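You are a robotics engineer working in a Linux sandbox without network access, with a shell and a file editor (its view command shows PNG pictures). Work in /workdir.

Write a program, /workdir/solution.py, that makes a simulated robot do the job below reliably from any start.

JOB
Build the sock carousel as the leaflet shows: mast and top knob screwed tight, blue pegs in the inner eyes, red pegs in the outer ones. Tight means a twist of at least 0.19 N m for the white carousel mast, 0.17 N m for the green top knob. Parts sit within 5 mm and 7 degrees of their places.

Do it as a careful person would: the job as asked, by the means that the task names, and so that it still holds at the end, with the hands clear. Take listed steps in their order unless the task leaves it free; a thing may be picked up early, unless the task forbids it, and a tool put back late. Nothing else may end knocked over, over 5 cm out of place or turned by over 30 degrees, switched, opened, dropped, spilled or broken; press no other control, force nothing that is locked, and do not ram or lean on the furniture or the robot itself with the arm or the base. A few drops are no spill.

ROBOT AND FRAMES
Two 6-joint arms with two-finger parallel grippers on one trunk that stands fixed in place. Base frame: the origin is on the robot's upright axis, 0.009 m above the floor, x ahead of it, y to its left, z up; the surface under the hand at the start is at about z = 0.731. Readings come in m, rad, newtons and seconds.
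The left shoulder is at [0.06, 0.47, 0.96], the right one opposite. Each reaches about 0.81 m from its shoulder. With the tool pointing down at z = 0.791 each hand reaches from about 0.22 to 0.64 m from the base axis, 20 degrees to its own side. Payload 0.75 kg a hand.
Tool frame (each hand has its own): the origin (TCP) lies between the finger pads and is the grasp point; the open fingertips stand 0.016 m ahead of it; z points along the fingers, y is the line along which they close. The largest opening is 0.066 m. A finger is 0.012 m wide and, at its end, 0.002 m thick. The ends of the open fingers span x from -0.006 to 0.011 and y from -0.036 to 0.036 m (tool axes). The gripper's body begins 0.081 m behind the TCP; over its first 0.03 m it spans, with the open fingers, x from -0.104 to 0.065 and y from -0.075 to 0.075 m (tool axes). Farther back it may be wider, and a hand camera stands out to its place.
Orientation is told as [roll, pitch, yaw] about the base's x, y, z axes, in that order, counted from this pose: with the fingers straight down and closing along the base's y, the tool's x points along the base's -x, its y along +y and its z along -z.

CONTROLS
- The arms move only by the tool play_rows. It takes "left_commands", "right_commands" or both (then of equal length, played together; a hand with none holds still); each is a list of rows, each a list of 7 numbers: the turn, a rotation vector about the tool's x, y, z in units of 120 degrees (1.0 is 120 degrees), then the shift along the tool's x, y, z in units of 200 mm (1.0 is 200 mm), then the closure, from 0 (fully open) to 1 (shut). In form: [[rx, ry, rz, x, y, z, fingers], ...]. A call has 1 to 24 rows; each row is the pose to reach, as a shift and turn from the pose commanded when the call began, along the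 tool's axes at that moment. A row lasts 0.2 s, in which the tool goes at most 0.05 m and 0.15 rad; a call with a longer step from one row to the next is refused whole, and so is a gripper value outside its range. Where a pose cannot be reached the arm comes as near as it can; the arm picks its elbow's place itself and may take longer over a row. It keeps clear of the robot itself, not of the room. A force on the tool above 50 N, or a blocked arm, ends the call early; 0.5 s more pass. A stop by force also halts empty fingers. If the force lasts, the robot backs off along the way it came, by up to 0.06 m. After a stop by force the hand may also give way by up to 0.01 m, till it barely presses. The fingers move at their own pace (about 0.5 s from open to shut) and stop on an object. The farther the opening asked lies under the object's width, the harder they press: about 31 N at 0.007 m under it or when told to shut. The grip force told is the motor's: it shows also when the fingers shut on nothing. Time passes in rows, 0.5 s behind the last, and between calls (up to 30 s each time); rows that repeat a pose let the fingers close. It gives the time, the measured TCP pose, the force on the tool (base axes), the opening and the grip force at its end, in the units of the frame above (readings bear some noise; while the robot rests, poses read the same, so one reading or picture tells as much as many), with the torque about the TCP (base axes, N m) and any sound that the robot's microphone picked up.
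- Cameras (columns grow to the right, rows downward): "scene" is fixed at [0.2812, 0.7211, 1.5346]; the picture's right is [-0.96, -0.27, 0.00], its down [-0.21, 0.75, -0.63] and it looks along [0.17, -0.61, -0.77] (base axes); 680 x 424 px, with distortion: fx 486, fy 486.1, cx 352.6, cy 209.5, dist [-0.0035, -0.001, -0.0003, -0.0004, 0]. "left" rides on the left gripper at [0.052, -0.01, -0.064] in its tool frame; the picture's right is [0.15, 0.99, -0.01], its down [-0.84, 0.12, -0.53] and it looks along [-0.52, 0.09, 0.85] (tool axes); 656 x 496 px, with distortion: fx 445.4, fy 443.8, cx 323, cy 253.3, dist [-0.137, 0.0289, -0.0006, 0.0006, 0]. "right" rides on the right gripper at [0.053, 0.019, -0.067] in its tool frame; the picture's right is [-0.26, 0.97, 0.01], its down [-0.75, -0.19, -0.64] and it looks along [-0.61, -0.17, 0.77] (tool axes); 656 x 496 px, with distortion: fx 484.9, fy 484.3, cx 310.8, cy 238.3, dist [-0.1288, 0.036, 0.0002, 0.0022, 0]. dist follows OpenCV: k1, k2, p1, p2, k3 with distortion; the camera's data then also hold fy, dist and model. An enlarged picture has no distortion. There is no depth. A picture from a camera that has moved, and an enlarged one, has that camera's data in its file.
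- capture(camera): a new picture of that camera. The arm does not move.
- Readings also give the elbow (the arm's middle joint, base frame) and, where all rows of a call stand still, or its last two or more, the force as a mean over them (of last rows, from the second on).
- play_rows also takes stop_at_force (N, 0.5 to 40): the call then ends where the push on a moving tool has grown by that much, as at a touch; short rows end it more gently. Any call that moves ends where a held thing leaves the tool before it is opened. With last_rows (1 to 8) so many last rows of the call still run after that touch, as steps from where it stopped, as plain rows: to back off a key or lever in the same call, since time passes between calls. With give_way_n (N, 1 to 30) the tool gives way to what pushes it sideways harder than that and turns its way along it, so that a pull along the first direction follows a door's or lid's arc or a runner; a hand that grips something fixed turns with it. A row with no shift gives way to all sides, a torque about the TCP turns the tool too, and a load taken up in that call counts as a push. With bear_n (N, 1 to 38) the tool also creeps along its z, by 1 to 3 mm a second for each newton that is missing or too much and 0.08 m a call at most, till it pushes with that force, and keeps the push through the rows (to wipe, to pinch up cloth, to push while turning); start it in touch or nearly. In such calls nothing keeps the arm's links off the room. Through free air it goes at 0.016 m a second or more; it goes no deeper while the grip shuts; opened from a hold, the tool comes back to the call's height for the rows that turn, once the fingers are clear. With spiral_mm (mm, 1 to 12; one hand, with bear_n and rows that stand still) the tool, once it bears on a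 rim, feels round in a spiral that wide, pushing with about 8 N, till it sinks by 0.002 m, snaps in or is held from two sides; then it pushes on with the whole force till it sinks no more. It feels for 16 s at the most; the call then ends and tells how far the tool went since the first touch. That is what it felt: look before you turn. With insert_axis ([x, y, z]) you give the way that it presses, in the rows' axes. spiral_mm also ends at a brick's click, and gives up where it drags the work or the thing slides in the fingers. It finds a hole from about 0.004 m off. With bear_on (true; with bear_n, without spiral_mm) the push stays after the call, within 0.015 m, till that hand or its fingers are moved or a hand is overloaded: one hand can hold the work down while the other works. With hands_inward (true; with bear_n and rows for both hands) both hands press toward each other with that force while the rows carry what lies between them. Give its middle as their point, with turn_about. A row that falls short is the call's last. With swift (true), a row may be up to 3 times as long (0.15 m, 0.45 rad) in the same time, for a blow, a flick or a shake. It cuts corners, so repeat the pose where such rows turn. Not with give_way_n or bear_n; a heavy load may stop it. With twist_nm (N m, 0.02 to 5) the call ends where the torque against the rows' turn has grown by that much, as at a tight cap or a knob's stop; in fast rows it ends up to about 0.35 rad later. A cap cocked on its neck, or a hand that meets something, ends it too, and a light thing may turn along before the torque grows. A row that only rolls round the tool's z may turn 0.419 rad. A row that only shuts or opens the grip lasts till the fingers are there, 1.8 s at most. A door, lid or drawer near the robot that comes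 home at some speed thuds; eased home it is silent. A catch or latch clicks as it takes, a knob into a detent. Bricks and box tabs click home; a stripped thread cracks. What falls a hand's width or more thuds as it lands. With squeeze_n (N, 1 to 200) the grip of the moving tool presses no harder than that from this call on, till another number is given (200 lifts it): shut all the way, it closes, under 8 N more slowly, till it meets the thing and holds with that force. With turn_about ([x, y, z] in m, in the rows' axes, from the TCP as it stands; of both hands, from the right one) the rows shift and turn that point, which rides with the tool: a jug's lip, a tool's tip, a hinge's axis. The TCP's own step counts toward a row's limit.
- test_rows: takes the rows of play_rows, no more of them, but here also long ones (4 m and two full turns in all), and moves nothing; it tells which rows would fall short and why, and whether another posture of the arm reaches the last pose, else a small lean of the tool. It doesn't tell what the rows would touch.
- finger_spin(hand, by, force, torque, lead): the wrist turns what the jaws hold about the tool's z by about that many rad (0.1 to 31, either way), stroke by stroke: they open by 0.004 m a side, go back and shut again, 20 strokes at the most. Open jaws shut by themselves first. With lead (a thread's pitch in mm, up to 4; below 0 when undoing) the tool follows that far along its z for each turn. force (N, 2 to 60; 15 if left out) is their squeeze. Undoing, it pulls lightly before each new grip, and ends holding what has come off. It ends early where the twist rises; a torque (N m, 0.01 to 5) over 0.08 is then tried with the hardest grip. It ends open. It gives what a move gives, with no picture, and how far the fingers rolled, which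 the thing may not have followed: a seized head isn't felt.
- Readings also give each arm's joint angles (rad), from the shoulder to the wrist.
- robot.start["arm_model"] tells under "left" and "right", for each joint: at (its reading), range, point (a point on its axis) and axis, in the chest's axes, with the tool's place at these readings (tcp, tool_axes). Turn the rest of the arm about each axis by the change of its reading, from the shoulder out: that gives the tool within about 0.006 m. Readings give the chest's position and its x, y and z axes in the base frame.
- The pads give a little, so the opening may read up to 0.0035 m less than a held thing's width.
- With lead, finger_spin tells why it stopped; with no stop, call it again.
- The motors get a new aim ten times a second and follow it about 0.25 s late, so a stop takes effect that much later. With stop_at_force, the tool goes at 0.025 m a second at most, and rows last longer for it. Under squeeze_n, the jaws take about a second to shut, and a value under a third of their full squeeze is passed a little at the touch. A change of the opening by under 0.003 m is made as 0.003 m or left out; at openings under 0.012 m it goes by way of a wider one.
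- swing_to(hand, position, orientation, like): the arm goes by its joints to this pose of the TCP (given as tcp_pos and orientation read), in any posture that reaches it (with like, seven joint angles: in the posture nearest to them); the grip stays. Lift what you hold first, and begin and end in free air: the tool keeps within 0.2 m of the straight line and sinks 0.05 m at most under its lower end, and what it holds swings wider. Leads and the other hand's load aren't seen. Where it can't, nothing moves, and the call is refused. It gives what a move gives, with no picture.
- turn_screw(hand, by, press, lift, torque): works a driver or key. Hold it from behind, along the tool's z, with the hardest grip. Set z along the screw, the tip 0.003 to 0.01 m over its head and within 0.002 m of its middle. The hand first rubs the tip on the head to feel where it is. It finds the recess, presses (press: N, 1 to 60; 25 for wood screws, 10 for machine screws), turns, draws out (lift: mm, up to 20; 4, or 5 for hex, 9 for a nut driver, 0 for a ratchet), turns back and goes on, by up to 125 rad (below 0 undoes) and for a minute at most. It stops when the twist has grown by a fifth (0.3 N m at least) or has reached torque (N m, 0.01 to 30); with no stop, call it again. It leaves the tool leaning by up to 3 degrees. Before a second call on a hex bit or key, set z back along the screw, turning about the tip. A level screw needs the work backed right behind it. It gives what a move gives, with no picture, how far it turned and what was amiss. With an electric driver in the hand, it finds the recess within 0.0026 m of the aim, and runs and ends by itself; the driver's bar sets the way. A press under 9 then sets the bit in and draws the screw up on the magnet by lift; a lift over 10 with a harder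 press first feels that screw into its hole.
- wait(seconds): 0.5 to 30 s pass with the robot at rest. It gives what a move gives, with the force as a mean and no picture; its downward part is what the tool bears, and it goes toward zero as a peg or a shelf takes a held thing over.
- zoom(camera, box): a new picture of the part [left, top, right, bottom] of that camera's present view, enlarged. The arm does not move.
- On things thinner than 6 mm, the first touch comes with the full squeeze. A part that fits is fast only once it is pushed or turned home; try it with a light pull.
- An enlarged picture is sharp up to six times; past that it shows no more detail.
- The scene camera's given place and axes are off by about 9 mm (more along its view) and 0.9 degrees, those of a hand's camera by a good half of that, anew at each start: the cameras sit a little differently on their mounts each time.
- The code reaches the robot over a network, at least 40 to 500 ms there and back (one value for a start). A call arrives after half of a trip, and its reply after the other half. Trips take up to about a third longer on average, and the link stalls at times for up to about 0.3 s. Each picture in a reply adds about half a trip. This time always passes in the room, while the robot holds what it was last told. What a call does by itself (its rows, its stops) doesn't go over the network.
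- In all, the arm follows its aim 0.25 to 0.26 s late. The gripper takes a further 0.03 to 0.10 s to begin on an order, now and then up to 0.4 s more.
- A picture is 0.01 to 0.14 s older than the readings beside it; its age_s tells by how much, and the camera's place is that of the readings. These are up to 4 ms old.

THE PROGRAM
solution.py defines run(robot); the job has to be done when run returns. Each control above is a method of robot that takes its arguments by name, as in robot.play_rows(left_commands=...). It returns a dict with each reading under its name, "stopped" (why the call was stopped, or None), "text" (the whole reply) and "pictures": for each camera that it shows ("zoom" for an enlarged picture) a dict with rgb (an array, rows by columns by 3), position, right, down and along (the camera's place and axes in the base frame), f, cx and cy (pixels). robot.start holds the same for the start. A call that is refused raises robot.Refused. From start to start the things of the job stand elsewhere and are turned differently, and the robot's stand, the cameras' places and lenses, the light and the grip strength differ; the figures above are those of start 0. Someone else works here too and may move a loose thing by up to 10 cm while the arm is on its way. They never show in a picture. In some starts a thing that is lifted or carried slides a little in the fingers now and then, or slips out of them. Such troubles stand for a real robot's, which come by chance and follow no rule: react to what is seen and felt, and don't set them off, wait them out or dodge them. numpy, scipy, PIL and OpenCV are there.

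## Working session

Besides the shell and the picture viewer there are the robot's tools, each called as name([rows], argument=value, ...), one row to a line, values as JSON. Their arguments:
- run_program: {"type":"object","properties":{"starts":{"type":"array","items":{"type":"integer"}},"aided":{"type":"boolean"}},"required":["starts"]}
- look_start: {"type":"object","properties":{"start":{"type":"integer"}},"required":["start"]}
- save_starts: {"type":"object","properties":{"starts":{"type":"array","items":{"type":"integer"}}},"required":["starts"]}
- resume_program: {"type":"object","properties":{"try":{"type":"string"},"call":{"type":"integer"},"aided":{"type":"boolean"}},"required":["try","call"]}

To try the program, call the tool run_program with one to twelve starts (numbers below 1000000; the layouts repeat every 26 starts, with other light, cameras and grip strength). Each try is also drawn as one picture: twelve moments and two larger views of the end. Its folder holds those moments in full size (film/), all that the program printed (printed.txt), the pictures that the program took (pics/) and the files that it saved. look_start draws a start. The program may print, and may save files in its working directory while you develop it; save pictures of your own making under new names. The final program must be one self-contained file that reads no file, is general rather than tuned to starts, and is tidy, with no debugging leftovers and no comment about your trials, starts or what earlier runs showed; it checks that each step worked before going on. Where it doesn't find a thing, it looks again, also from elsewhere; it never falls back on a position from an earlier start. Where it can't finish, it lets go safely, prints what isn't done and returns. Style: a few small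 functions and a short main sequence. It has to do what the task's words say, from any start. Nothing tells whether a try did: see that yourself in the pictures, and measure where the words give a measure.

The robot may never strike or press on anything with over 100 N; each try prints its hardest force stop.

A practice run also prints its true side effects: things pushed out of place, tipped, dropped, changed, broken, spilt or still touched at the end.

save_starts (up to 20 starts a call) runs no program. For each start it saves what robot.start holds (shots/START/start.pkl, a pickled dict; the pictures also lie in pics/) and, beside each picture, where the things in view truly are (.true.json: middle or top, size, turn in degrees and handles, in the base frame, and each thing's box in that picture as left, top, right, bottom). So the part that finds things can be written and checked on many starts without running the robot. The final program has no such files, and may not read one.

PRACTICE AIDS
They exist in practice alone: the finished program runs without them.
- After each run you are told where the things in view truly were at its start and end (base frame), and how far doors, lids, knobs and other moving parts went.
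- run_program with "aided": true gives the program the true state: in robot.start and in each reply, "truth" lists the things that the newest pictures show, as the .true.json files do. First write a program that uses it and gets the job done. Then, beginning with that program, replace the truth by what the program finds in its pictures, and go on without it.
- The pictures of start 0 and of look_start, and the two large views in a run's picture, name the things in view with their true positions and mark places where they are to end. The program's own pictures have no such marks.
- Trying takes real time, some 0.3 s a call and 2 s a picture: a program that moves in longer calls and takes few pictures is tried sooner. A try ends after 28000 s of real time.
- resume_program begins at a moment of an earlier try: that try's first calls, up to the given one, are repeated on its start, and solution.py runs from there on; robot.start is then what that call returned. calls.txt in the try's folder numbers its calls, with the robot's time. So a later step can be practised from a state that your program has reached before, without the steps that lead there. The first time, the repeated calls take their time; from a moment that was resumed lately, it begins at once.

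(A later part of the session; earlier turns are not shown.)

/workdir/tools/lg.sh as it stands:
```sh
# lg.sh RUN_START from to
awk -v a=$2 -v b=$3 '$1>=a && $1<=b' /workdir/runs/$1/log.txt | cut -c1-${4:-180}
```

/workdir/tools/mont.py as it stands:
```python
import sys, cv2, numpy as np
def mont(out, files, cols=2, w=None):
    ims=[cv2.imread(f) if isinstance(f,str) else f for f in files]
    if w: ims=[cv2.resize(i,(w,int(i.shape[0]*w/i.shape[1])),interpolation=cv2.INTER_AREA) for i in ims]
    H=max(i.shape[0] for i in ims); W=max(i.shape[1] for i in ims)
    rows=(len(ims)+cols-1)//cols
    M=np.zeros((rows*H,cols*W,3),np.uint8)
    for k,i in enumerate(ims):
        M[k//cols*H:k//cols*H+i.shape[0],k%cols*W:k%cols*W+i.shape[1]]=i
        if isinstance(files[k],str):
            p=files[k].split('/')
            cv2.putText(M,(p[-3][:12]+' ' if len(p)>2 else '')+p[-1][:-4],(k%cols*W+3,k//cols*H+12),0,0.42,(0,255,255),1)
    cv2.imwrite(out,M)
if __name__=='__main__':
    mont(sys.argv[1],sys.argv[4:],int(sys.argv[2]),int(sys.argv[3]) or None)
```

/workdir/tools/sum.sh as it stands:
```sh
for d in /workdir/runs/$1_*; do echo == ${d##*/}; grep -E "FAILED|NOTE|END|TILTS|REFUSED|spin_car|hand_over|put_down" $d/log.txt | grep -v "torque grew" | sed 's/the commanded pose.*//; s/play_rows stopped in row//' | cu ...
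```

```bash
cd /workdir && cat dev/lib.py dev/cks.py; sh tools/sum.sh 038 | cut -c1-220
```

```text
import glob,pickle,os,sys,time
for f in sorted(glob.glob('/workdir/src/*.py')): exec(compile(open(f).read(),f,'exec'))
np.set_printoptions(precision=2,suppress=True,linewidth=200)
Hand.__getstate__=lambda s:{k:({a:b for a,b in v.items() if a!='pictures'} if k=='reply' else v) for k,v in s.__dict__.items() if k!='robot'}
def draw(p,bodies,k=1):
    im=cv2.resize(p.rgb[...,::-1],None,fx=k,fy=k,interpolation=cv2.INTER_CUBIC)
    for b in list(bodies):
        ch,bo=outline(b,p,list(bodies)+p.covers)
        for u,f in zip(p.project(b.to_world(b.shape.edges[ch,0])),bo): cv2.circle(im,tuple(np.round(((u+.5)*k-.5)*16).astype(int).tolist()),14,(255,0,255) if f else (255,255,0),-1,cv2.LINE_AA,4)
    return im
def start_key(robot): return '%08x'%(int(robot.start['pictures']['left']['f']*1000+robot.start['pictures']['right']['cx']*7919e1)%2**32)
def dev_hands(robot):
    "calibrated, parked hands + truth list (cached per start)"
    H=[Hand(robot,s) for s in('left','right')]; fn='/workdir/cache/%s.pkl'%start_key(robot)
    for h in H: h.travel(h.goal-.25*np.eye(6)[1]); h.travel(PARKED*MIRROR[h.side]); h.anchor()
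    if not os.path.exists(fn):
        pics=[]; tr=list(robot.start.get('truth',[]))
        for h in H:
            for q in SURVEY:
                h.travel(q*MIRROR[h.side]); r=robot.capture(camera=h.side); pics.append(Picture(h,r['pictures'][h.side]))
                for t in r.get('truth',[]):
                    if 'centre' in t and not any(o['name']==t['name'] and norm(np.subtract(o['centre'],t['centre']))<.02 for o in tr if 'centre' in o): tr.append(t)
            h.travel(PARKED*MIRROR[h.side])
        spots=calibrate(H,pics); pickle.dump((H,pics,spots,tr),open(fn,'wb'))
    H0,pics,spots,tr=pickle.load(open(fn,'rb'))
    for h,g in zip(H,H0): h.offsets,h.mount=g.offsets,g.mount; h.travel(PARKED*MIRROR[h.side]); h.anchor()
    for p in pics: p.hand=H[p.hand.side=='right']; p.place()
    return H,pics,spots,[t for t in tr if 'centre' in t]
KINDS={'weighted carousel foot':(FOOT,'green',23),'green square hub':(HUB,'green',14),'black thrust collar':(COLLAR,'black',4.5),'green top knob':(KNOB,'green',11.4),'red swivel peg':(PEG,'red',35.7),'blue swivel peg':(PEG,'blue',35.7),'white carousel mast':(MAST,'white',96.5),'white carousel arm':(ARM,'white',14)}
def true_scale(tr): return [t for t in tr if 'foot' in t['name']][0]['size'][0]/.15
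def true_body(t,scale):
    S,c,z=KINDS[t['name']]; b=Body(S,c,frame(rot(t['yaw']*DEG*Z)),scale); b.pose=shift(t['centre']-b.point((S.low+S.high)[0]/2/MM,0,z))@b.pose; return b
def checkpoint(robot,name,state):
    r=robot.wait(seconds=.5); pickle.dump(state,open('/workdir/ckpt/%s.pkl'%ck_key(r),'wb')); print('CKPT',name,'t',r['t'])
def ck_key(r): return '%.1f_%d'%(r['t'],round(1000*np.sum(np.abs(r['left_joint angles'])+np.abs(r['right_joint angles']))))
def restore(robot):
    fs=glob.glob('/workdir/ckpt/%.1f_*.pkl'%robot.start['t']); k=int(ck_key(robot.start).split('_')[1])
    return pickle.load(open(min(fs,key=lambda f:abs(int(f[:-4].split('_')[-1])-k)),'rb'))
def _shape_reduce(s):
    n=[k for k in('FOOT','MAST','COLLAR','HUB','ARM','KNOB','PEG','PEG_TRAY','ARM_TRAY','LEAFLET','TRUNK') if globals()[k] is s]
    return (_shape,(n[0],)) if n else (Shape,s.lofts)
def _shape(n): return globals()[n]
Shape.__reduce__=_shape_reduce
def say(h,tag=''):
    t=h.reply['text']; extra=[l for l in t.split('\n') if not l.startswith(('left','right','chest','t:'))]
    print(tag,'t',h.reply['t'],'p',h.tool[:3,3]*1000,'F',h.read('force'),'T',h.read('ft_torque'),'gap %.1f'%(h.gap*1000),h.read('grip_force'),h.reply['stopped'],' '.join(extra)[:400])
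def tell(robot,h,*names):
    for t in robot.capture(camera=h.side)['truth']:
        if any(n in t['name'] for n in names): print('   truth',t['name'][-6:],t['centre'],t['yaw'],t['tilt'])
def snap(name,ps,bodies=()):
    sys.path.insert(0,'/workdir/tools'); from mont import mont
    mont(name+'.png',[draw(p,bodies) for p in ps],min(len(ps),3),420)

def load(s):
    H,P,spots,tr=pickle.load(open(f'/workdir/cache/s{s}','rb'))
    for p in P: p.place()
    return H,P,spots,[t for t in tr if 'centre' in t]

def closest(P,c): return sorted((p for p in P if p.shows(c)),key=lambda p:norm(p.camera[:3,3]-c))[:8]
def why(b,h,poses,gap,ign=()):
    "what limits a series of poses"
    q=inverse(h.side,poses); c,r=hand_balls(h,q,gap,False); o='jr %s'%joint_room(q)
    for x in b.bodies(h.load,*ign):
        d=x.distance(c.reshape(-1,3)).reshape(c.shape[:-1])-r
        if d.min()<.002: o+=' %s:%.1f@%s'%(sname(x),d.min()*1000,tuple(map(int,np.unravel_index(d.argmin(),d.shape))))
    return o+' floor %.1f'%((c[...,2]-r-b.height).min()*1000)
def sname(x): return ([k for k in('FOOT','MAST','COLLAR','HUB','ARM','KNOB','PEG','PEG_TRAY','ARM_TRAY','LEAFLET','TRUNK') if globals()[k] is x.shape]+['?'])[0]
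"checkpoints with the picture taken just before each"
import sys,json; sys.path[:0]=['/workdir/dev']
import lib; from lib import *
def pic_files(run):
    return dict(zip([l.split()[0] for l in open(f'/workdir/runs/{run}/calls.txt') if 'capture' in l],sorted(glob.glob(f'/workdir/runs/{run}/pics/*.png'),key=lambda f:int(f.split('/')[-1].split('_')[0]))[3:]))
def cases(run):
    files=pic_files(run)
    for l in open(f'/workdir/runs/{run}/log.txt'):
        if 'look_back ->' in l:
            n,t=l.split()[:2]; f=f'/workdir/runs/{run}/ck/{t}.pkl'; g=files[n]
            if os.path.exists(f):
                b=pickle.load(open(f,'rb')); h=b.hands['right' in g]
                d=json.load(open(g[:-3]+'json')); d['rgb']=cv2.imread(g)[...,::-1]
                yield n,b,Picture(h,d),l.split('->')[1].strip()
== 038_start1
 441  737.6  NOTE  6 (left hand): the held thing left the tool; 
 441  737.6  FAILED in advance the part slipped out of the fingers
 586 1008.2  spin_carousel 
 670 1175.1    FAILED in line_up a part is not where it was
1438 2487.8  spin_carousel 
1445 2506.3    FAILED in approach the carousel is not where it was
1534 2659.1  spin_carousel 
1608 2785.0 TILTS bcollar 0 ghub 0 warm 2 bpeg 2 rpeg 3 warm 2 bpeg 3 rpeg 3 warm 2 bpeg 2 rpeg 3 warm 2 bpeg 2 rpeg 2 wmast 0
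1608 2785.0 END real 4376 cpu 481 rss 398
== 038_start10
 363  611.6   NOTE play_rows heard: thud stopped in row 8 (left hand): the held thing left the tool; 
 363  611.6   FAILED in put_on the part slipped out of the fingers
 517  907.0  hand_over 
 523  925.5    FAILED in approach a part is not where it was
 601 1054.7  hand_over 
 610 1107.3    FAILED in approach a part is not where it was
 610 1107.3  put_down 
 748 1383.5  hand_over 
1113 1994.1   FAILED in approach a part is not where it was
1113 1994.1 TILTS ghub 0 warm 2 bpeg 3 warm 2 warm 2 warm 2 bpeg 4 wmast 0 gknob 0
1113 1994.1 END real 2859 cpu 343 rss 400
== 038_start4
 718 1316.5   FAILED in approach a part is not where it was
1246 2289.5  spin_carousel 
1383 2536.8   FAILED in press_home the peg would not go home
1496 2773.9 TILTS bcollar 0 ghub 0 warm 2 bpeg 3 rpeg 3 warm 2 bpeg 4 rpeg 7 warm 2 bpeg 4 rpeg 1 warm 2 bpeg 3 rpeg 3 wmast 0
1496 2773.9 END real 4575 cpu 415 rss 395
== 038_start5
 143  249.9     FAILED in watch_load there is no clear way for the arm
 239  437.5     FAILED in watch_load there is no clear way for the arm
 242  442.1  put_down 
 352  661.1   FAILED in approach a part is not where it was
 447  854.4   FAILED in approach a part is not where it was
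 447  854.4 TILTS
 447  854.4 END real 1287 cpu 251 rss 399
== 038_start6
 723 1324.1     NOTE swing_to stopped (right hand): the force on the tool passed its limit at 50 N (the readings are from after the stop) (hand on the other arm); 
 735 1342.0    FAILED in line_up the part would not line up with its seat
1272 2310.2 TILTS bcollar 0 ghub 0 warm 2 bpeg 3 rpeg 2 warm 2 bpeg 4 rpeg 3 warm 2 bpeg 2 rpeg 4 warm 3 bpeg 2 wmast 0
1272 2310.2 END real 3829 cpu 301 rss 393
== 038_start7
  92  186.8   NOTE  3 (right hand): the held thing left the tool; 
  96  190.6   FAILED in drag_foot the carousel is not where it was
 545 1002.9  spin_carousel 
 684 1287.2   FAILED in screw_home the carousel is not where it was
 783 1492.9   FAILED in screw_home the carousel is not where it was
 880 1688.2    FAILED in approach the carousel is not where it was
 880 1688.2 TILTS ghub 0 warm 2 warm 2 warm 2 warm 2 wmast 0 gknob 0
 880 1688.2 END real 2278 cpu 286 rss 400
== 038_start8
 116  205.0   NOTE  3 (left hand): the held thing left the tool; 
 120  208.6   FAILED in drag_foot the carousel is not where it was
 261  468.7     FAILED in watch_load there is no clear way for the arm
 261  468.7  put_down 
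 378  701.2  FAILED in advance a part is not where it was
1238 2130.5   NOTE  2 (right hand): the force on the tool passed its limit at 55 N (the readings are from after the stop); 
1329 2277.9  spin_carousel 
1342 2303.5   FAILED in spin_carousel the carousel is not where it was
1342 2303.5 TILTS ghub 0 warm 2 bpeg 3 rpeg 5 warm 2 bpeg 2 rpeg 6 warm 2 bpeg 2 warm 2 bpeg 1 wmast 0 gknob 0
1342 2303.5 END real 3430 cpu 383 rss 401
== 038_start9
 287  484.4   FAILED in approach something is in the fingers' way
 391  673.0   FAILED in approach something is in the fingers' way
 490  857.6   FAILED in approach something is in the fingers' way
 594 1045.0   FAILED in approach something is in the fingers' way
 594 1045.0 TILTS wmast 0
 594 1045.0 END real 1392 cpu 220 rss 398
```

```bash
cd /workdir && cat dev/tracer.py dev/mock.py; sh tools/lg.sh 038_start5 110 460 170 | head -120
```

```text
"development wrapper: logs to log.txt, overlays to fits/, checkpoints to ck/ ; resume via RESUME file lookup by time"
import os,sys,time,pickle,glob,traceback
SRC=os.environ.get('SRC')
import lib; from lib import *
F=open('log.txt','w'); os.makedirs('fits',exist_ok=True); os.makedirs('ck',exist_ok=True)
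class S: n=0; t=0; truth=[]; bench=None; depth=0; t0=time.time()
def log(*a): print('%4d %6.1f'%(S.n,S.t),' '*S.depth+' '.join(map(str,a)),file=F,flush=True)
class Proxy:
    def __init__(s,r): s._r=r; s.start=r.start; s.Refused=r.Refused
    def __getattr__(s,k):
        def f(**kw):
            S.n+=1
            try: r=getattr(s._r,k)(**kw)
            except s.Refused as e: log('REFUSED',k,str(e)[:300]); raise
            S.t=r.get('t',S.t)
            if k=='capture': S.truth=[t for t in r.get('truth',[]) if 'centre' in t]; TR[S.n]=S.truth
            else:
                ex=' '.join(l for l in r['text'].split('\n') if not l.startswith(('left','right','chest','t:','stops so far')))
                if r['stopped'] or 'heard' in ex or ex.strip(): log('NOTE',k,ex[:200] or r['stopped'])
            return r
        return f
def mm(v): return '('+' '.join('%.1f'%x for x in np.ravel(v)*1000)+')'
def dg(v): return '<'+' '.join('%.1f'%x for x in np.ravel(v)/DEG)+'>'
def wrapf(name,pre=None,post=None):
    f=getattr(lib,name)
    def g(*a,**k):
        x=pre(*a,**k) if pre else ''
        if x is not None: log(name,x)
        S.depth+=1
        try: r=f(*a,**k)
        except Failed as e:
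            if not hasattr(e,'seen'): e.seen=1; log('FAILED in',name,e)
            raise
        finally: S.depth-=1
        if post: log(name,'->',post(r,*a,**k))
        return r
    setattr(lib,name,g)
def terr(b):
    o=[true_body(t,b.scale) for t in S.truth if t['name'] in KINDS and KINDS[t['name']][:2]==(b.shape,b.colour)]
    if not o: return 'no truth' if S.truth else ''
    z=[v[2] for v in KINDS.values() if v[0] is b.shape][0]; x=(b.shape.low+b.shape.high)[0]/2/MM
    return 'err'+mm(min((b.point(x,0,z)-t.point(x,0,z) for t in o),key=norm))
_fit=lib.fit
def fit2(bodies,pics,others=(),*a,_f=None,**k):
    p0=bodies[0].pose.copy(); c0=bodies[0].core; m=(_f or _fit)(bodies,pics,others,*a,**k); b=bodies[0]
    if len(pics)<=3 and sname(b)!='?' and S.t>120:
        log('fit',sname(b)+('x%d'%len(bodies) if len(bodies)>1 else '')+('/%dp'%len(pics) if len(pics)>1 else ''),'%.2f'%getattr(m,'share',m),mm(b.core-c0),dg(rotvec(b.pose@inv(p0))),terr(b))
        for i,p in enumerate(pics):
            if not hasattr(p,'marks'): p.marks={}; p.fn='fits/%04d_%d.jpg'%(S.n,i)
            p.marks[b.shape,len(bodies)>1]=np.vstack([p.project(x.to_world(x.shape.edges[outline(x,p,[*bodies,*others,*p.covers])[0][::2],0])) for x in bodies])
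            im=p.rgb[...,::-1].copy()
            for (_,many),us in p.marks.items():
                for u in us: cv2.circle(im,tuple(np.round(u*16).astype(int).tolist()),12,(255,255,0) if many else (255,0,255),-1,cv2.LINE_AA,4)
            cv2.imwrite(p.fn,im)
    return m
lib.fit=fit2
_best=lib.best_fit
def best2(*a):
    lib.fit=_fit
    try: return fit2(*a,_f=_best)
    finally: lib.fit=fit2
lib.best_fit=best2
def mv(m):
    if m.cost==np.inf: return 'none'
    return '%s cost %.1f at %s tilt %.0f q%s'%(m.hand.side,m.cost,mm(m.pose[:3,3]),angle_between(m.pose[:3,2],-Z)/DEG,inverse(m.hand.side,m.pose))
def hs(h): return 'F%s T%s gap %.1f'%(h.read('force'),h.read('ft_torque'),h.gap*1000)
def stock(b): return 'foot %s scale %.3f '%(mm(b.foot.point()),b.foot.scale)+' '.join('%s%s/%.0f/%.2f'%(sname(x),mm(x.core),angle_between(x.axis,Z)/DEG,x.share) for x in b.loose)
wrapf('approach',lambda b,m:sname(m.body)+' '+mv(m),lambda r,b,m:hs(m.hand))
wrapf('shut_on',lambda *a:None,lambda r,h,w,*a:'w %.1f '%(w*1000)+hs(h))
wrapf('line_up',lambda b,m,st,n:mv(m)+' nudge'+mm(n),lambda r,b,m,st,n:'off'+mm((m.hand.tool@m.hand.hold-r@m.hand.hold)[:3,3]))
wrapf('lower',lambda *a:None,lambda r,h,g:'left %.1f off%s %s '%(r*1000,mm((h.tool@h.hold-g@h.hold)[:3,3]),dg(rotvec(h.tool@inv(g))))+hs(h))
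wrapf('has_entered',lambda *a:None,lambda r,*a:str(r))
wrapf('run_down',lambda *a:None,lambda r,h:'%s roll %.2f '%(r,h.joints[5])+hs(h))
wrapf('pull_tight',lambda *a:None,lambda r,h:'%s roll %.2f '%(r,h.joints[5])+hs(h))
wrapf('best_stand',lambda *a:None,lambda r,b:'%s -> %s gain %.2f'%(mm(b.foot.point()),mm(r[0]),r[1]))
wrapf('inspect',lambda b,p:sname(p)+mm(p.core),lambda r,b,p:mm(p.core)+str(p.axis)+terr(p))
for n in('get_bearings','take_stock'): wrapf(n,None,lambda r,b,*a:stock(b))
for n in('put_down','free_hands','spin_carousel','screw_home','press_home','put_on','hand_over','look_into','drag_foot','watch_load'):
    if hasattr(lib,n): wrapf(n)
def push2(h,pose,way,most,_f=lib.push_along):
    o=[]; p=h.press
    def g(f,*a): r=p(f,*a); o.append('%d/%.0f:%.1f'%(f,h.read('force')[2],1000*(pose-h.tool)[:3,3]@way)); g.d=(h.tool-pose)[:3,3] if f else g.d; return r
    h.press=g
    try: _f(h,pose,way,most)
    finally: del h.press
    log('push',*o,mm(g.d))
lib.push_along=push2
wrapf('is_in_seat',lambda *a:None,lambda r,b,st,s,p,P:'%s rel%s tilt %.1f'%(r,mm(apply(inv(s.base.place(s.pose)),p.core)-p.shape.core*p.scale),angle_between(s.base.place(s.pose)[:3,2],p.axis)/DEG))
_settle=Hand.settle
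def settle2(h,pose,tolerance=MM,point=0*Z):
    e=[]; f=h.follow; err=lambda:apply(h.tool,point)-apply(pose,point); e.append(err())
    def g(*a,**k): r=f(*a,**k); e.append(err()); SET.append((h.side,a[0][-1],h.trim.copy(),h.joints,inverse(h.side,h.aim)+h.offsets)); return r
    SET.append((h.side,None,None,h.joints,inverse(h.side,h.aim)+h.offsets))
    h.follow=g
    try: ok=_settle(h,pose,tolerance,point)
    finally: del h.follow
    if len(e)>4: log('settle %.1f'%(tolerance*1000),' '.join('%.1f'%(norm(x)*1000) for x in e),mm(e[-1]))
    return ok
SET=[]; Hand.settle=settle2
Bench.__getstate__=lambda s:{k:v for k,v in s.__dict__.items() if k!='errors'}
def ck(b,*a,**k):
    pickle.dump(b,open('ck/%.1f.pkl'%S.t,'wb')); return 'CKPT '+(a[-1].name if a and isinstance(a[-1],Step) else '')+' real %.0f'%(time.time()-S.t0)
wrapf('advance',ck)
_survey=lib.survey
def survey2(b):
    P=_survey(b)
    if b.built: pickle.dump((b,P),open('survey%04d.pkl'%S.n,'wb'))
    return P
lib.survey=survey2
def keep(name):
    f=getattr(lib,name)
    def g(*a):
        poses=[(x,x.pose) for x in a[0].bodies()]
        try: return f(*a)
        except Failed:
            pickle.dump((name,a,poses,S.truth),open('fail%04d.pkl'%S.n,'wb')); raise
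    setattr(lib,name,g)
for n in('locate','locate_carousel'): keep(n)
TR={}
def verdict():
    pickle.dump(TR,open('truths.pkl','wb'))
    log('TILTS',*['%s %.0f'%(t['name'][:1]+t['name'].split()[-1],t['tilt']) for t in S.truth if t['name'] in KINDS and t['centre'][2]>.85])
class Stop(Exception): pass
def run(robot,resume=None,upto=None,stop=99):
    _f=lib.free_hands; S.fails=0
    def fh(*a,**k):
        S.fails+=1
        if S.fails>=stop: raise Stop
        return _f(*a,**k)
    lib.free_hands=fh
    R=Proxy(robot); S.t=robot.start['t']
    if upto:
        _d=lib.is_done; lib.is_done=lambda b,st:_d(b,st) or [s.name for s in STEPS].index(st.name)>=upto
    try:
        if S.t>0:
            b=pickle.load(open(min(glob.glob('/workdir/%s/ck/*'%resume),key=lambda f:abs(float(f.split('/')[-1][:-4])-S.t)),'rb')); b.errors=(Failed,robot.Refused)
            rep=dict(robot.start) if 'left_orientation' in robot.start else b.hands[0].reply
            for h in b.hands: h.robot=R; h.reply=rep
            Bench.__init__=lambda s,r:s.__dict__.update(b.__dict__)
            b.__dict__.setdefault('not_home',{})
            lib.get_bearings=lambda b:None; lib.raise_hands=lambda b:None
        lib.run(R)
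    except Stop: pass
    except Exception: log(traceback.format_exc()); print(traceback.format_exc()[-600:])
    verdict()
    import resource; log('END real %.0f cpu %.0f rss %d'%(time.time()-S.t0,time.process_time(),resource.getrusage(0).ru_maxrss/1024))
"kinematic mock: python dev/mock.py STARTS"
import sys; sys.path[:0]=['/workdir/dev']
import warnings; warnings.simplefilter("ignore")
import lib; from lib import *
class Mock:
    class Refused(Exception): pass
    def __init__(s,n):
        s.start=pickle.load(open(f'/workdir/shots/{n}/start.pkl','rb')); s.r={k:v for k,v in s.start.items() if k!='pictures'}; s.r['stopped']=None; s.t=0; s.calls=0; s.pics=0
    def play_rows(s,**k):
        side='left' if 'left_commands' in k else 'right'; rows=k[side+'_commands']; row=np.array(rows[-1]); s.r=dict(s.r)
        T=frame(Rotation.from_euler('xyz',s.r[side+'_orientation']).as_matrix()@DOWN,s.r[side+'_tcp_pos'])@frame(rot(row[:3]*120*DEG),row[3:6]*.2)
        s.r[side+'_tcp_pos']=T[:3,3]; s.r[side+'_orientation']=Rotation.from_matrix(T[:3,:3]@DOWN).as_euler('xyz')
        if row[6]<1: s.r[side+'_finger_gap']=OPEN*(1-row[6])
        s.t+=.2*len(rows)+.8; s.calls+=1; return s.r
    def swing_to(s,**k): s.t+=1; s.calls+=1; return s.r
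    def capture(s,camera): s.pics+=1; return dict(pictures=s.start['pictures'])
Hand.command=lambda s,q,step:forward(s.side,q-s.offsets)
def shut(h,w,squeeze=0): h.grip(0); h.robot.r[h.side+'_finger_gap']=w
lib.shut_on=shut; lib.locate=lambda *a:None; lib.locate_carousel=lambda b,p,pic:p.at(p.pose); lib.look_back=lambda *a:None; lib.pull_tight=lambda h:True; lib.push_along=lambda h,p,w,m:h.slide(p); lib.take_stock=lambda *a:None
_rd=lib.run_down
def rd(h):
    _rd(h); rd.n+=1; return rd.n%7!=0
rd.n=0; lib.run_down=rd
def insp(b,p): print('[look %d]'%len(list(look_around(b,b.nearest_hand(p.core),p.core,5))),end=' '); p.share=1
lib.inspect=insp
def radii(b): return '(%.0f %.0f)'%tuple(1000*norm((b.foot.point()-SHOULDER[s])[:2]) for s in SHOULDER)
def bearings(b):
    known,trays,T=pickle.load(open(f'/workdir/cache/k{N}','rb')); survey(b); b.fixtures+=known[:3]; b.built=[known[3]]; b.loose=known[4:]; b.table=T; b.height=known[3].point()[2]; print(N,radii(b),end=' '); MESS(b)
def MESS(b): pass
lib.get_bearings=bearings
_tk,_sp=lib.take,lib.spin_carousel
def tk(b,m):
    if m.body and m.body.shape is MAST: print(radii(b),end=' ')
    if m.cost<np.inf: g=inv(m.pose)@m.body.pose; print('%s:%s%.0f/%.1f'%(sname(m.body)[0].lower() if m.body.shape is not PEG else m.body.colour[0],m.hand.side[0].upper(),np.arctan2(-g[0,2],-g[2,2])/DEG,m.cost),end=' ',flush=True)
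    _tk(b,m)
def sp(b,a): print('SPIN%.0f'%(a/DEG),end=' '); _sp(b,a)
lib.take,lib.spin_carousel=tk,sp
def main(n):
    global N; N=n
    R=Mock(N); t0=time.time(); run(R); print('| sim %.0f calls %d pics %d cpu %.0f'%(R.t,R.calls,R.pics,time.time()-t0))
if __name__=='__main__':
    for n in sys.argv[1:]: main(n)
 110  199.9    fit FOOT 1.00 (0.9 -0.6 -0.4) <0.0 0.0 -0.2> err(-2.5 0.3 1.3)
 110  199.9    fit FOOT 0.99 (0.0 0.0 0.1) <0.1 0.2 -0.0> err(-2.5 0.3 1.4)
 112  201.6    fit FOOT 1.00 (0.0 -0.1 -0.6) <0.0 0.0 -0.0> err(-2.5 0.1 0.8)
 112  201.6    fit FOOT 1.00 (0.0 -0.0 0.0) <0.1 0.1 0.0> err(-2.5 0.1 0.8)
 114  203.9   approach -> F[-4.8  9.7  2.8] T[0.18 0.19 0.06] gap 46.0
 115  204.9   shut_on -> w 33.6 F[-4.4  8.2  3.4] T[ 0.46 -0.23  0.04] gap 33.3
 125  216.4   fit FOOT 1.00 (-0.4 0.8 0.4) <0.0 0.0 -0.3> err(-2.7 -0.1 1.2)
 125  216.4   fit FOOT 1.00 (0.0 0.0 0.1) <0.1 0.2 -0.0> err(-2.6 -0.1 1.3)
 125  216.4  best_stand -> (328.3 52.9 745.1) -> (-1.3 -1.9 0.0) gain 0.00
 125  216.4  approach MAST right cost 0.2 at (401.6 -395.0 888.9) tilt 18 q[ 0.21 -0.03  2.25  0.03  0.61 -0.08]
 131  230.7   fit MAST 1.00 (-0.2 0.4 -0.3) <-0.0 0.4 -0.0> err(-3.2 0.5 -2.9)
 133  232.5   fit MAST 1.00 (0.6 0.4 -0.3) <0.2 -0.5 -0.1> err(-2.8 0.8 -3.2)
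 134  234.1  approach -> F[0.6 0.3 5.4] T[-0.13  0.2   0.11] gap 48.0
 135  235.6  shut_on -> w 35.7 F[-1.2  0.6  6.4] T[-0.34  0.17  0.05] gap 34.5
 137  237.9  fit MAST 1.00 (-0.1 -0.2 0.4) <-0.1 -0.0 0.2> err(-1.4 1.3 -2.9)
 137  237.9  put_on 
 139  243.2   line_up right cost 0.0 at (328.7 52.2 930.4) tilt 18 q[ 1.1   0.65  1.06 -0.02  1.12  0.07] nudge(0.0 0.0 0.0)
 140  243.2    fit MAST 0.97 (-0.2 -0.3 -0.0) <-0.3 0.2 -0.2> err(-1.8 1.3 -2.0)
 140  243.2    watch_load 
 143  249.9     FAILED in watch_load there is no clear way for the arm
 143  249.9 free_hands 
 143  249.9 take_stock 
 222  375.8 take_stock -> foot (328.1 52.8 745.4) scale 1.049 COLLAR(588.1 215.1 750.5)/1/0.69 HUB(592.1 289.0 760.7)/1/0.88 ARM(350.4 279.5 772.4)/5/0.93 ARM(505.8 237.3
 222  375.8 advance CKPT white mast real 718
 222  375.8  put_on 
 225  415.2   line_up right cost 0.1 at (328.3 52.0 930.7) tilt 18 q[ 1.12  0.65  1.07 -0.06  1.12  0.2 ] nudge(0.0 0.0 0.0)
 226  415.2    fit MAST 0.99 (3.2 3.8 0.1) <3.1 -2.6 -0.2> err(-1.7 1.0 -1.3)
 226  415.2    watch_load 
 234  432.5     fit MAST 0.99 (-0.0 -0.1 0.1) <0.1 -0.0 -0.2> err(-1.8 0.9 -1.3)
 234  432.5     fit MAST/2p 0.80 (-0.5 0.6 0.6) <-0.2 -0.2 -0.2> err(-2.4 1.6 -0.6)
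 234  432.5    fit FOOT/2p 0.81 (0.3 -0.7 -0.6) <0.0 -0.0 -0.2> err(-2.6 -0.9 0.9)
 234  432.5    fit FOOT/2p 0.83 (-0.1 -0.0 -0.0) <0.0 -0.1 -0.0> err(-2.7 -0.9 0.9)
 239  437.5    fit MAST 0.97 (-0.2 0.2 0.0) <0.2 0.2 0.1> err(-1.6 0.3 -1.3)
 239  437.5    watch_load 
 239  437.5     FAILED in watch_load there is no clear way for the arm
 239  437.5 free_hands 
 242  442.1  put_down 
 254  465.1   lower -> left -0.8 off(-1.1 -1.8 -0.8) <-0.1 0.3 -0.2> F[3.1 2.  4.5] T[-0.07  0.27 -0.02] gap 34.5
 257  468.6 take_stock 
 337  595.3  look_into 
 346  618.0    fit FOOT/2p 0.85 (-0.1 0.5 0.2) <0.0 0.0 -0.6> err(-3.1 0.1 1.7)
 346  618.0    fit FOOT/2p 0.84 (0.0 -0.0 0.0) <0.0 0.0 -0.0> err(-3.1 0.1 1.7)
 346  618.0    fit MAST/2p 0.10 (-1.0 0.4 0.3) <-0.4 -1.0 -0.0> err(-174.6 127.7 35.0)
 346  618.0    fit MAST/2p 0.10 (-1.2 0.1 1.7) <-0.1 -1.1 -0.0> err(-174.8 127.2 41.4)
 346  618.0    fit MAST/2p 0.11 (-1.1 0.5 -0.5) <-0.4 -1.0 -0.0> err(-174.8 127.7 44.2)
 346  618.0   is_in_seat -> False rel(0.0 -0.5 6.1) tilt 0.0
 346  618.0 take_stock -> foot (327.9 53.1 745.6) scale 1.049 MAST(498.5 -75.0 811.6)/0/0.95 COLLAR(588.4 215.1 750.2)/0/0.75 HUB(594.1 290.2 761.4)/178/0.88 ARM(350.4 27
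 346  618.0 advance CKPT white mast real 1030
 346  618.0  best_stand -> (327.9 53.1 745.6) -> (-0.9 0.9 0.0) gain 0.00
 346  618.0  best_stand -> (327.9 53.1 745.6) -> (-0.9 0.9 0.0) gain 0.00
 346  618.0  best_stand -> (327.9 53.1 745.6) -> (-0.9 0.9 0.0) gain 0.00
 346  618.0  approach MAST right cost 0.5 at (498.1 -75.1 889.7) tilt 18 q[ 0.76  0.7   1.11 -0.08  1.03  0.26]
 352  661.1   fit MAST 0.00 (-0.0 -0.0 0.0) <0.0 -0.0 -0.0> err(-2.8 -0.8 -1.8)
 352  661.1   FAILED in approach a part is not where it was
 352  661.1 free_hands 
 352  661.1 take_stock 
 431  782.7  look_into 
 441  811.3    fit FOOT/2p 0.77 (0.3 0.1 -0.4) <-0.0 0.0 -0.4> err(-2.8 -0.3 1.0)
 441  811.3    fit FOOT/2p 0.78 (0.0 0.0 -0.0) <-0.1 0.1 -0.0> err(-2.8 -0.2 0.9)
 441  811.3    fit MAST/2p 0.02 (0.1 -0.1 -0.6) <0.1 0.1 -0.0> err(-172.5 126.8 33.4)
 441  811.3    fit MAST/2p 0.05 (2.0 -0.7 1.9) <0.6 1.9 -0.0> err(-169.5 126.0 40.8)
 441  811.3    fit MAST/2p 0.08 (3.6 -1.3 -2.0) <1.1 3.1 0.1> err(-167.3 125.1 41.9)
 441  811.3   is_in_seat -> False rel(-0.9 -0.0 6.7) tilt 0.0
 441  811.3 take_stock -> foot (328.2 52.7 744.8) scale 1.049 MAST(499.0 -74.8 810.8)/0/0.94 COLLAR(587.7 215.2 751.6)/1/0.79 HUB(593.3 289.9 761.1)/1/0.91 ARM(350.4 279.
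 441  811.3 advance CKPT white mast real 1256
 441  811.3  best_stand -> (328.2 52.7 744.8) -> (-1.2 -1.7 0.0) gain 0.00
 441  811.3  best_stand -> (328.2 52.7 744.8) -> (-1.2 -1.7 0.0) gain 0.00
 441  811.3  best_stand -> (328.2 52.7 744.8) -> (-1.2 -1.7 0.0) gain 0.00
 441  811.3  approach MAST right cost 0.6 at (498.6 -74.5 888.9) tilt 18 q[ 0.81  0.77  0.98 -0.24  1.18  0.88]
 447  854.4   fit MAST 0.00 (-0.0 0.0 -0.0) <0.0 0.0 0.0> err(-2.3 -0.4 -2.6)
 447  854.4   FAILED in approach a part is not where it was
 447  854.4 TILTS
 447  854.4 END real 1287 cpu 251 rss 399
```

```bash
cd /workdir && python tools/mont.py a 3 560 runs/038_start5/fits/0352_0.jpg runs/038_start5/fits/0447_0.jpg runs/038_start5/fits/0131_0.jpg runs/038_start8/fits/0378_0.jpg runs/038_start7/fits/0684_0.jpg runs/038_start7/fits/0783_0.jpg runs/038_start7/fits/0880_0.jpg runs/038_start7/fits/0096_0.jpg runs/038_start8/fits/0120_0.jpg; ls view | head; sh tools/lg.sh 038_start8 360 380; sh tools/lg.sh 038_start7 640 690
```

```text
a.png
b.png
c.png
tv.png
 365  650.7    fit FOOT/2p 0.83 (0.3 0.2 0.2) <0.0 0.0 0.2> err(-0.3 5.0 2.6)
 365  650.7    fit FOOT/2p 0.83 (-0.0 -0.0 0.0) <0.0 -0.0 0.0> err(-0.3 5.0 2.6)
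 365  650.7    fit MAST/2p 0.06 (-0.4 -0.3 0.9) <0.4 -0.4 -0.0> err(-145.0 117.4 32.6)
 365  650.7    fit MAST/2p 0.05 (-0.5 -0.5 -0.6) <0.5 -0.5 -0.0> err(-145.1 117.2 36.2)
 365  650.7    fit MAST/2p 0.08 (-0.5 -0.0 0.1) <0.0 -0.5 -0.0> err(-145.1 117.9 41.8)
 365  650.7   is_in_seat -> False rel(-0.6 -0.2 5.3) tilt 0.0
 365  650.7 take_stock -> foot (350.7 51.0 746.3) scale 0.925 MAST(496.3 -60.9 805.0)/0/0.99 COLLAR(513.0 238.0 751.1)/1/0.82 HUB(496.8 337.1 760.2)/0/0.88 ARM(375.4 238.7 771.3)/5
 365  650.7 advance CKPT white mast real 919
 365  650.7  best_stand -> (350.7 51.0 746.3) -> (6.3 6.0 0.0) gain 0.22
 365  650.7  best_stand -> (350.7 51.0 746.3) -> (6.3 6.0 0.0) gain 0.22
 365  650.7  best_stand -> (350.7 51.0 746.3) -> (6.3 6.0 0.0) gain 0.22
 365  650.7  approach MAST right cost 0.4 at (494.7 -61.9 875.3) tilt 25 q[ 0.75  0.66  1.27  0.02  0.78 -0.05]
 370  692.7   fit MAST 1.00 (0.2 -0.0 -0.1) <0.0 -0.0 -0.0> err(1.1 6.4 0.6)
 372  694.4   fit MAST 1.00 (0.3 0.0 0.0) <-0.2 0.1 -0.2> err(1.4 6.5 0.7)
 375  697.8  approach -> F[-10.5 -11.    1.6] T[-0.29  0.23 -0.02] gap 43.0
 376  698.8  shut_on -> w 31.5 F[-6.3 -4.9  1.9] T[-0.17  0.35 -0.03] gap 30.0
 378  701.2  fit MAST 0.00 (-0.0 -0.0 0.0) <0.0 0.0 -0.0> err(1.1 6.9 -0.5)
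 378  701.2  FAILED in advance a part is not where it was
 378  701.2 free_hands 
 378  701.2 take_stock 
 641 1187.9   fit FOOTx9 0.66 (0.0 -0.0 0.1) <-0.0 -0.0 -0.1> err(-1.8 2.4 4.6)
 641 1187.9   fit KNOB 0.58 (-0.1 0.0 -1.8) <-0.1 -0.2 0.0> err(-1.9 2.4 2.7)
 643 1194.5   shut_on -> w 31.3 F[5.  9.2 3.7] T[-0.23 -0.12 -0.03] gap 31.1
 646 1205.0   run_down -> True roll 2.70 F[-2.5 -5.3  3.9] T[0.23 0.23 0.06] gap 31.1
 651 1212.0   fit FOOTx9 0.65 (-0.2 0.4 0.0) <-0.0 -0.0 -0.0> err(-2.1 2.8 4.6)
 651 1212.0   fit KNOB 0.55 (0.0 -0.2 -1.8) <-0.0 0.1 2.6> err(-2.0 2.7 2.6)
 654 1219.5   shut_on -> w 31.3 F[6.1 9.2 2.7] T[-0.22 -0.06  0.01] gap 31.3
 657 1230.0   run_down -> True roll 2.70 F[ 5.9 11.  13.9] T[-0.29  0.52  0.01] gap 31.3
 662 1236.8   fit FOOTx9 0.61 (0.1 -0.2 0.0) <-0.0 -0.0 0.1> err(-1.9 2.6 4.7)
 662 1236.8   fit KNOB 0.56 (-0.1 -0.1 -2.1) <-0.3 -0.5 2.1> err(-2.0 2.6 2.3)
 665 1244.4   shut_on -> w 31.3 F[-1.6 -3.9  0.2] T[ 0.26 -0.29  0.  ] gap 31.1
 668 1254.9   run_down -> True roll 2.70 F[-1.2 -1.5  6.6] T[ 0.3  -0.06  0.07] gap 31.1
 673 1262.0   fit FOOTx9 0.66 (0.3 -0.3 0.0) <-0.0 -0.0 -0.0> err(-1.7 2.3 4.7)
 673 1262.0   fit KNOB 0.57 (0.4 0.2 -1.7) <-0.0 -0.0 -0.0> err(-1.2 2.5 2.7)
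 676 1269.7   shut_on -> w 31.3 F[2.  3.9 1.5] T[-0.19  0.24  0.  ] gap 31.1
 679 1280.2   run_down -> True roll 2.70 F[-1.  -2.6  6.3] T[0.12 0.13 0.02] gap 31.1
 684 1287.2   fit FOOTx9 0.67 (-0.3 0.3 -0.0) <-0.0 -0.0 0.0> err(-2.0 2.7 4.7)
 684 1287.2   fit KNOB 0.38 (0.2 0.1 -1.5) <-0.0 -0.0 0.0> err(-1.8 2.8 2.7)
 684 1287.2   FAILED in screw_home the carousel is not where it was
 684 1287.2 free_hands 
 687 1294.7 take_stock Traceback (most recent call last):
  File "/workdir/tools/mont.py", line 15, in <module>
    mont(sys.argv[1],sys.argv[4:],int(sys.argv[2]),int(sys.argv[3]) or None)
    ~~~~^^^^^^^^^^^^^^^^^^^^^^^^^^^^^^^^^^^^^^^^^^^^^^^^^^^^^^^^^^^^^^^^^^^^
  File "/workdir/tools/mont.py", line 13, in mont
    cv2.imwrite(out,M)
    ~~~~~~~~~~~^^^^^^^
cv2.error: OpenCV(4.12.0) /io/opencv/modules/imgcodecs/src/loadsave.cpp:1051: error: (-2:Unspecified error) could not find a writer for the specified extension in function 'imwrite_'
```

```bash
cd /workdir && python tools/mont.py view/a.png 3 560 runs/038_start5/fits/0352_0.jpg runs/038_start5/fits/0447_0.jpg runs/038_start5/fits/0131_0.jpg runs/038_start8/fits/0378_0.jpg runs/038_start7/fits/0684_0.jpg runs/038_start7/fits/0783_0.jpg runs/038_start7/fits/0880_0.jpg runs/038_start7/fits/0096_0.jpg runs/038_start8/fits/0120_0.jpg
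```

```text
(no output)
```

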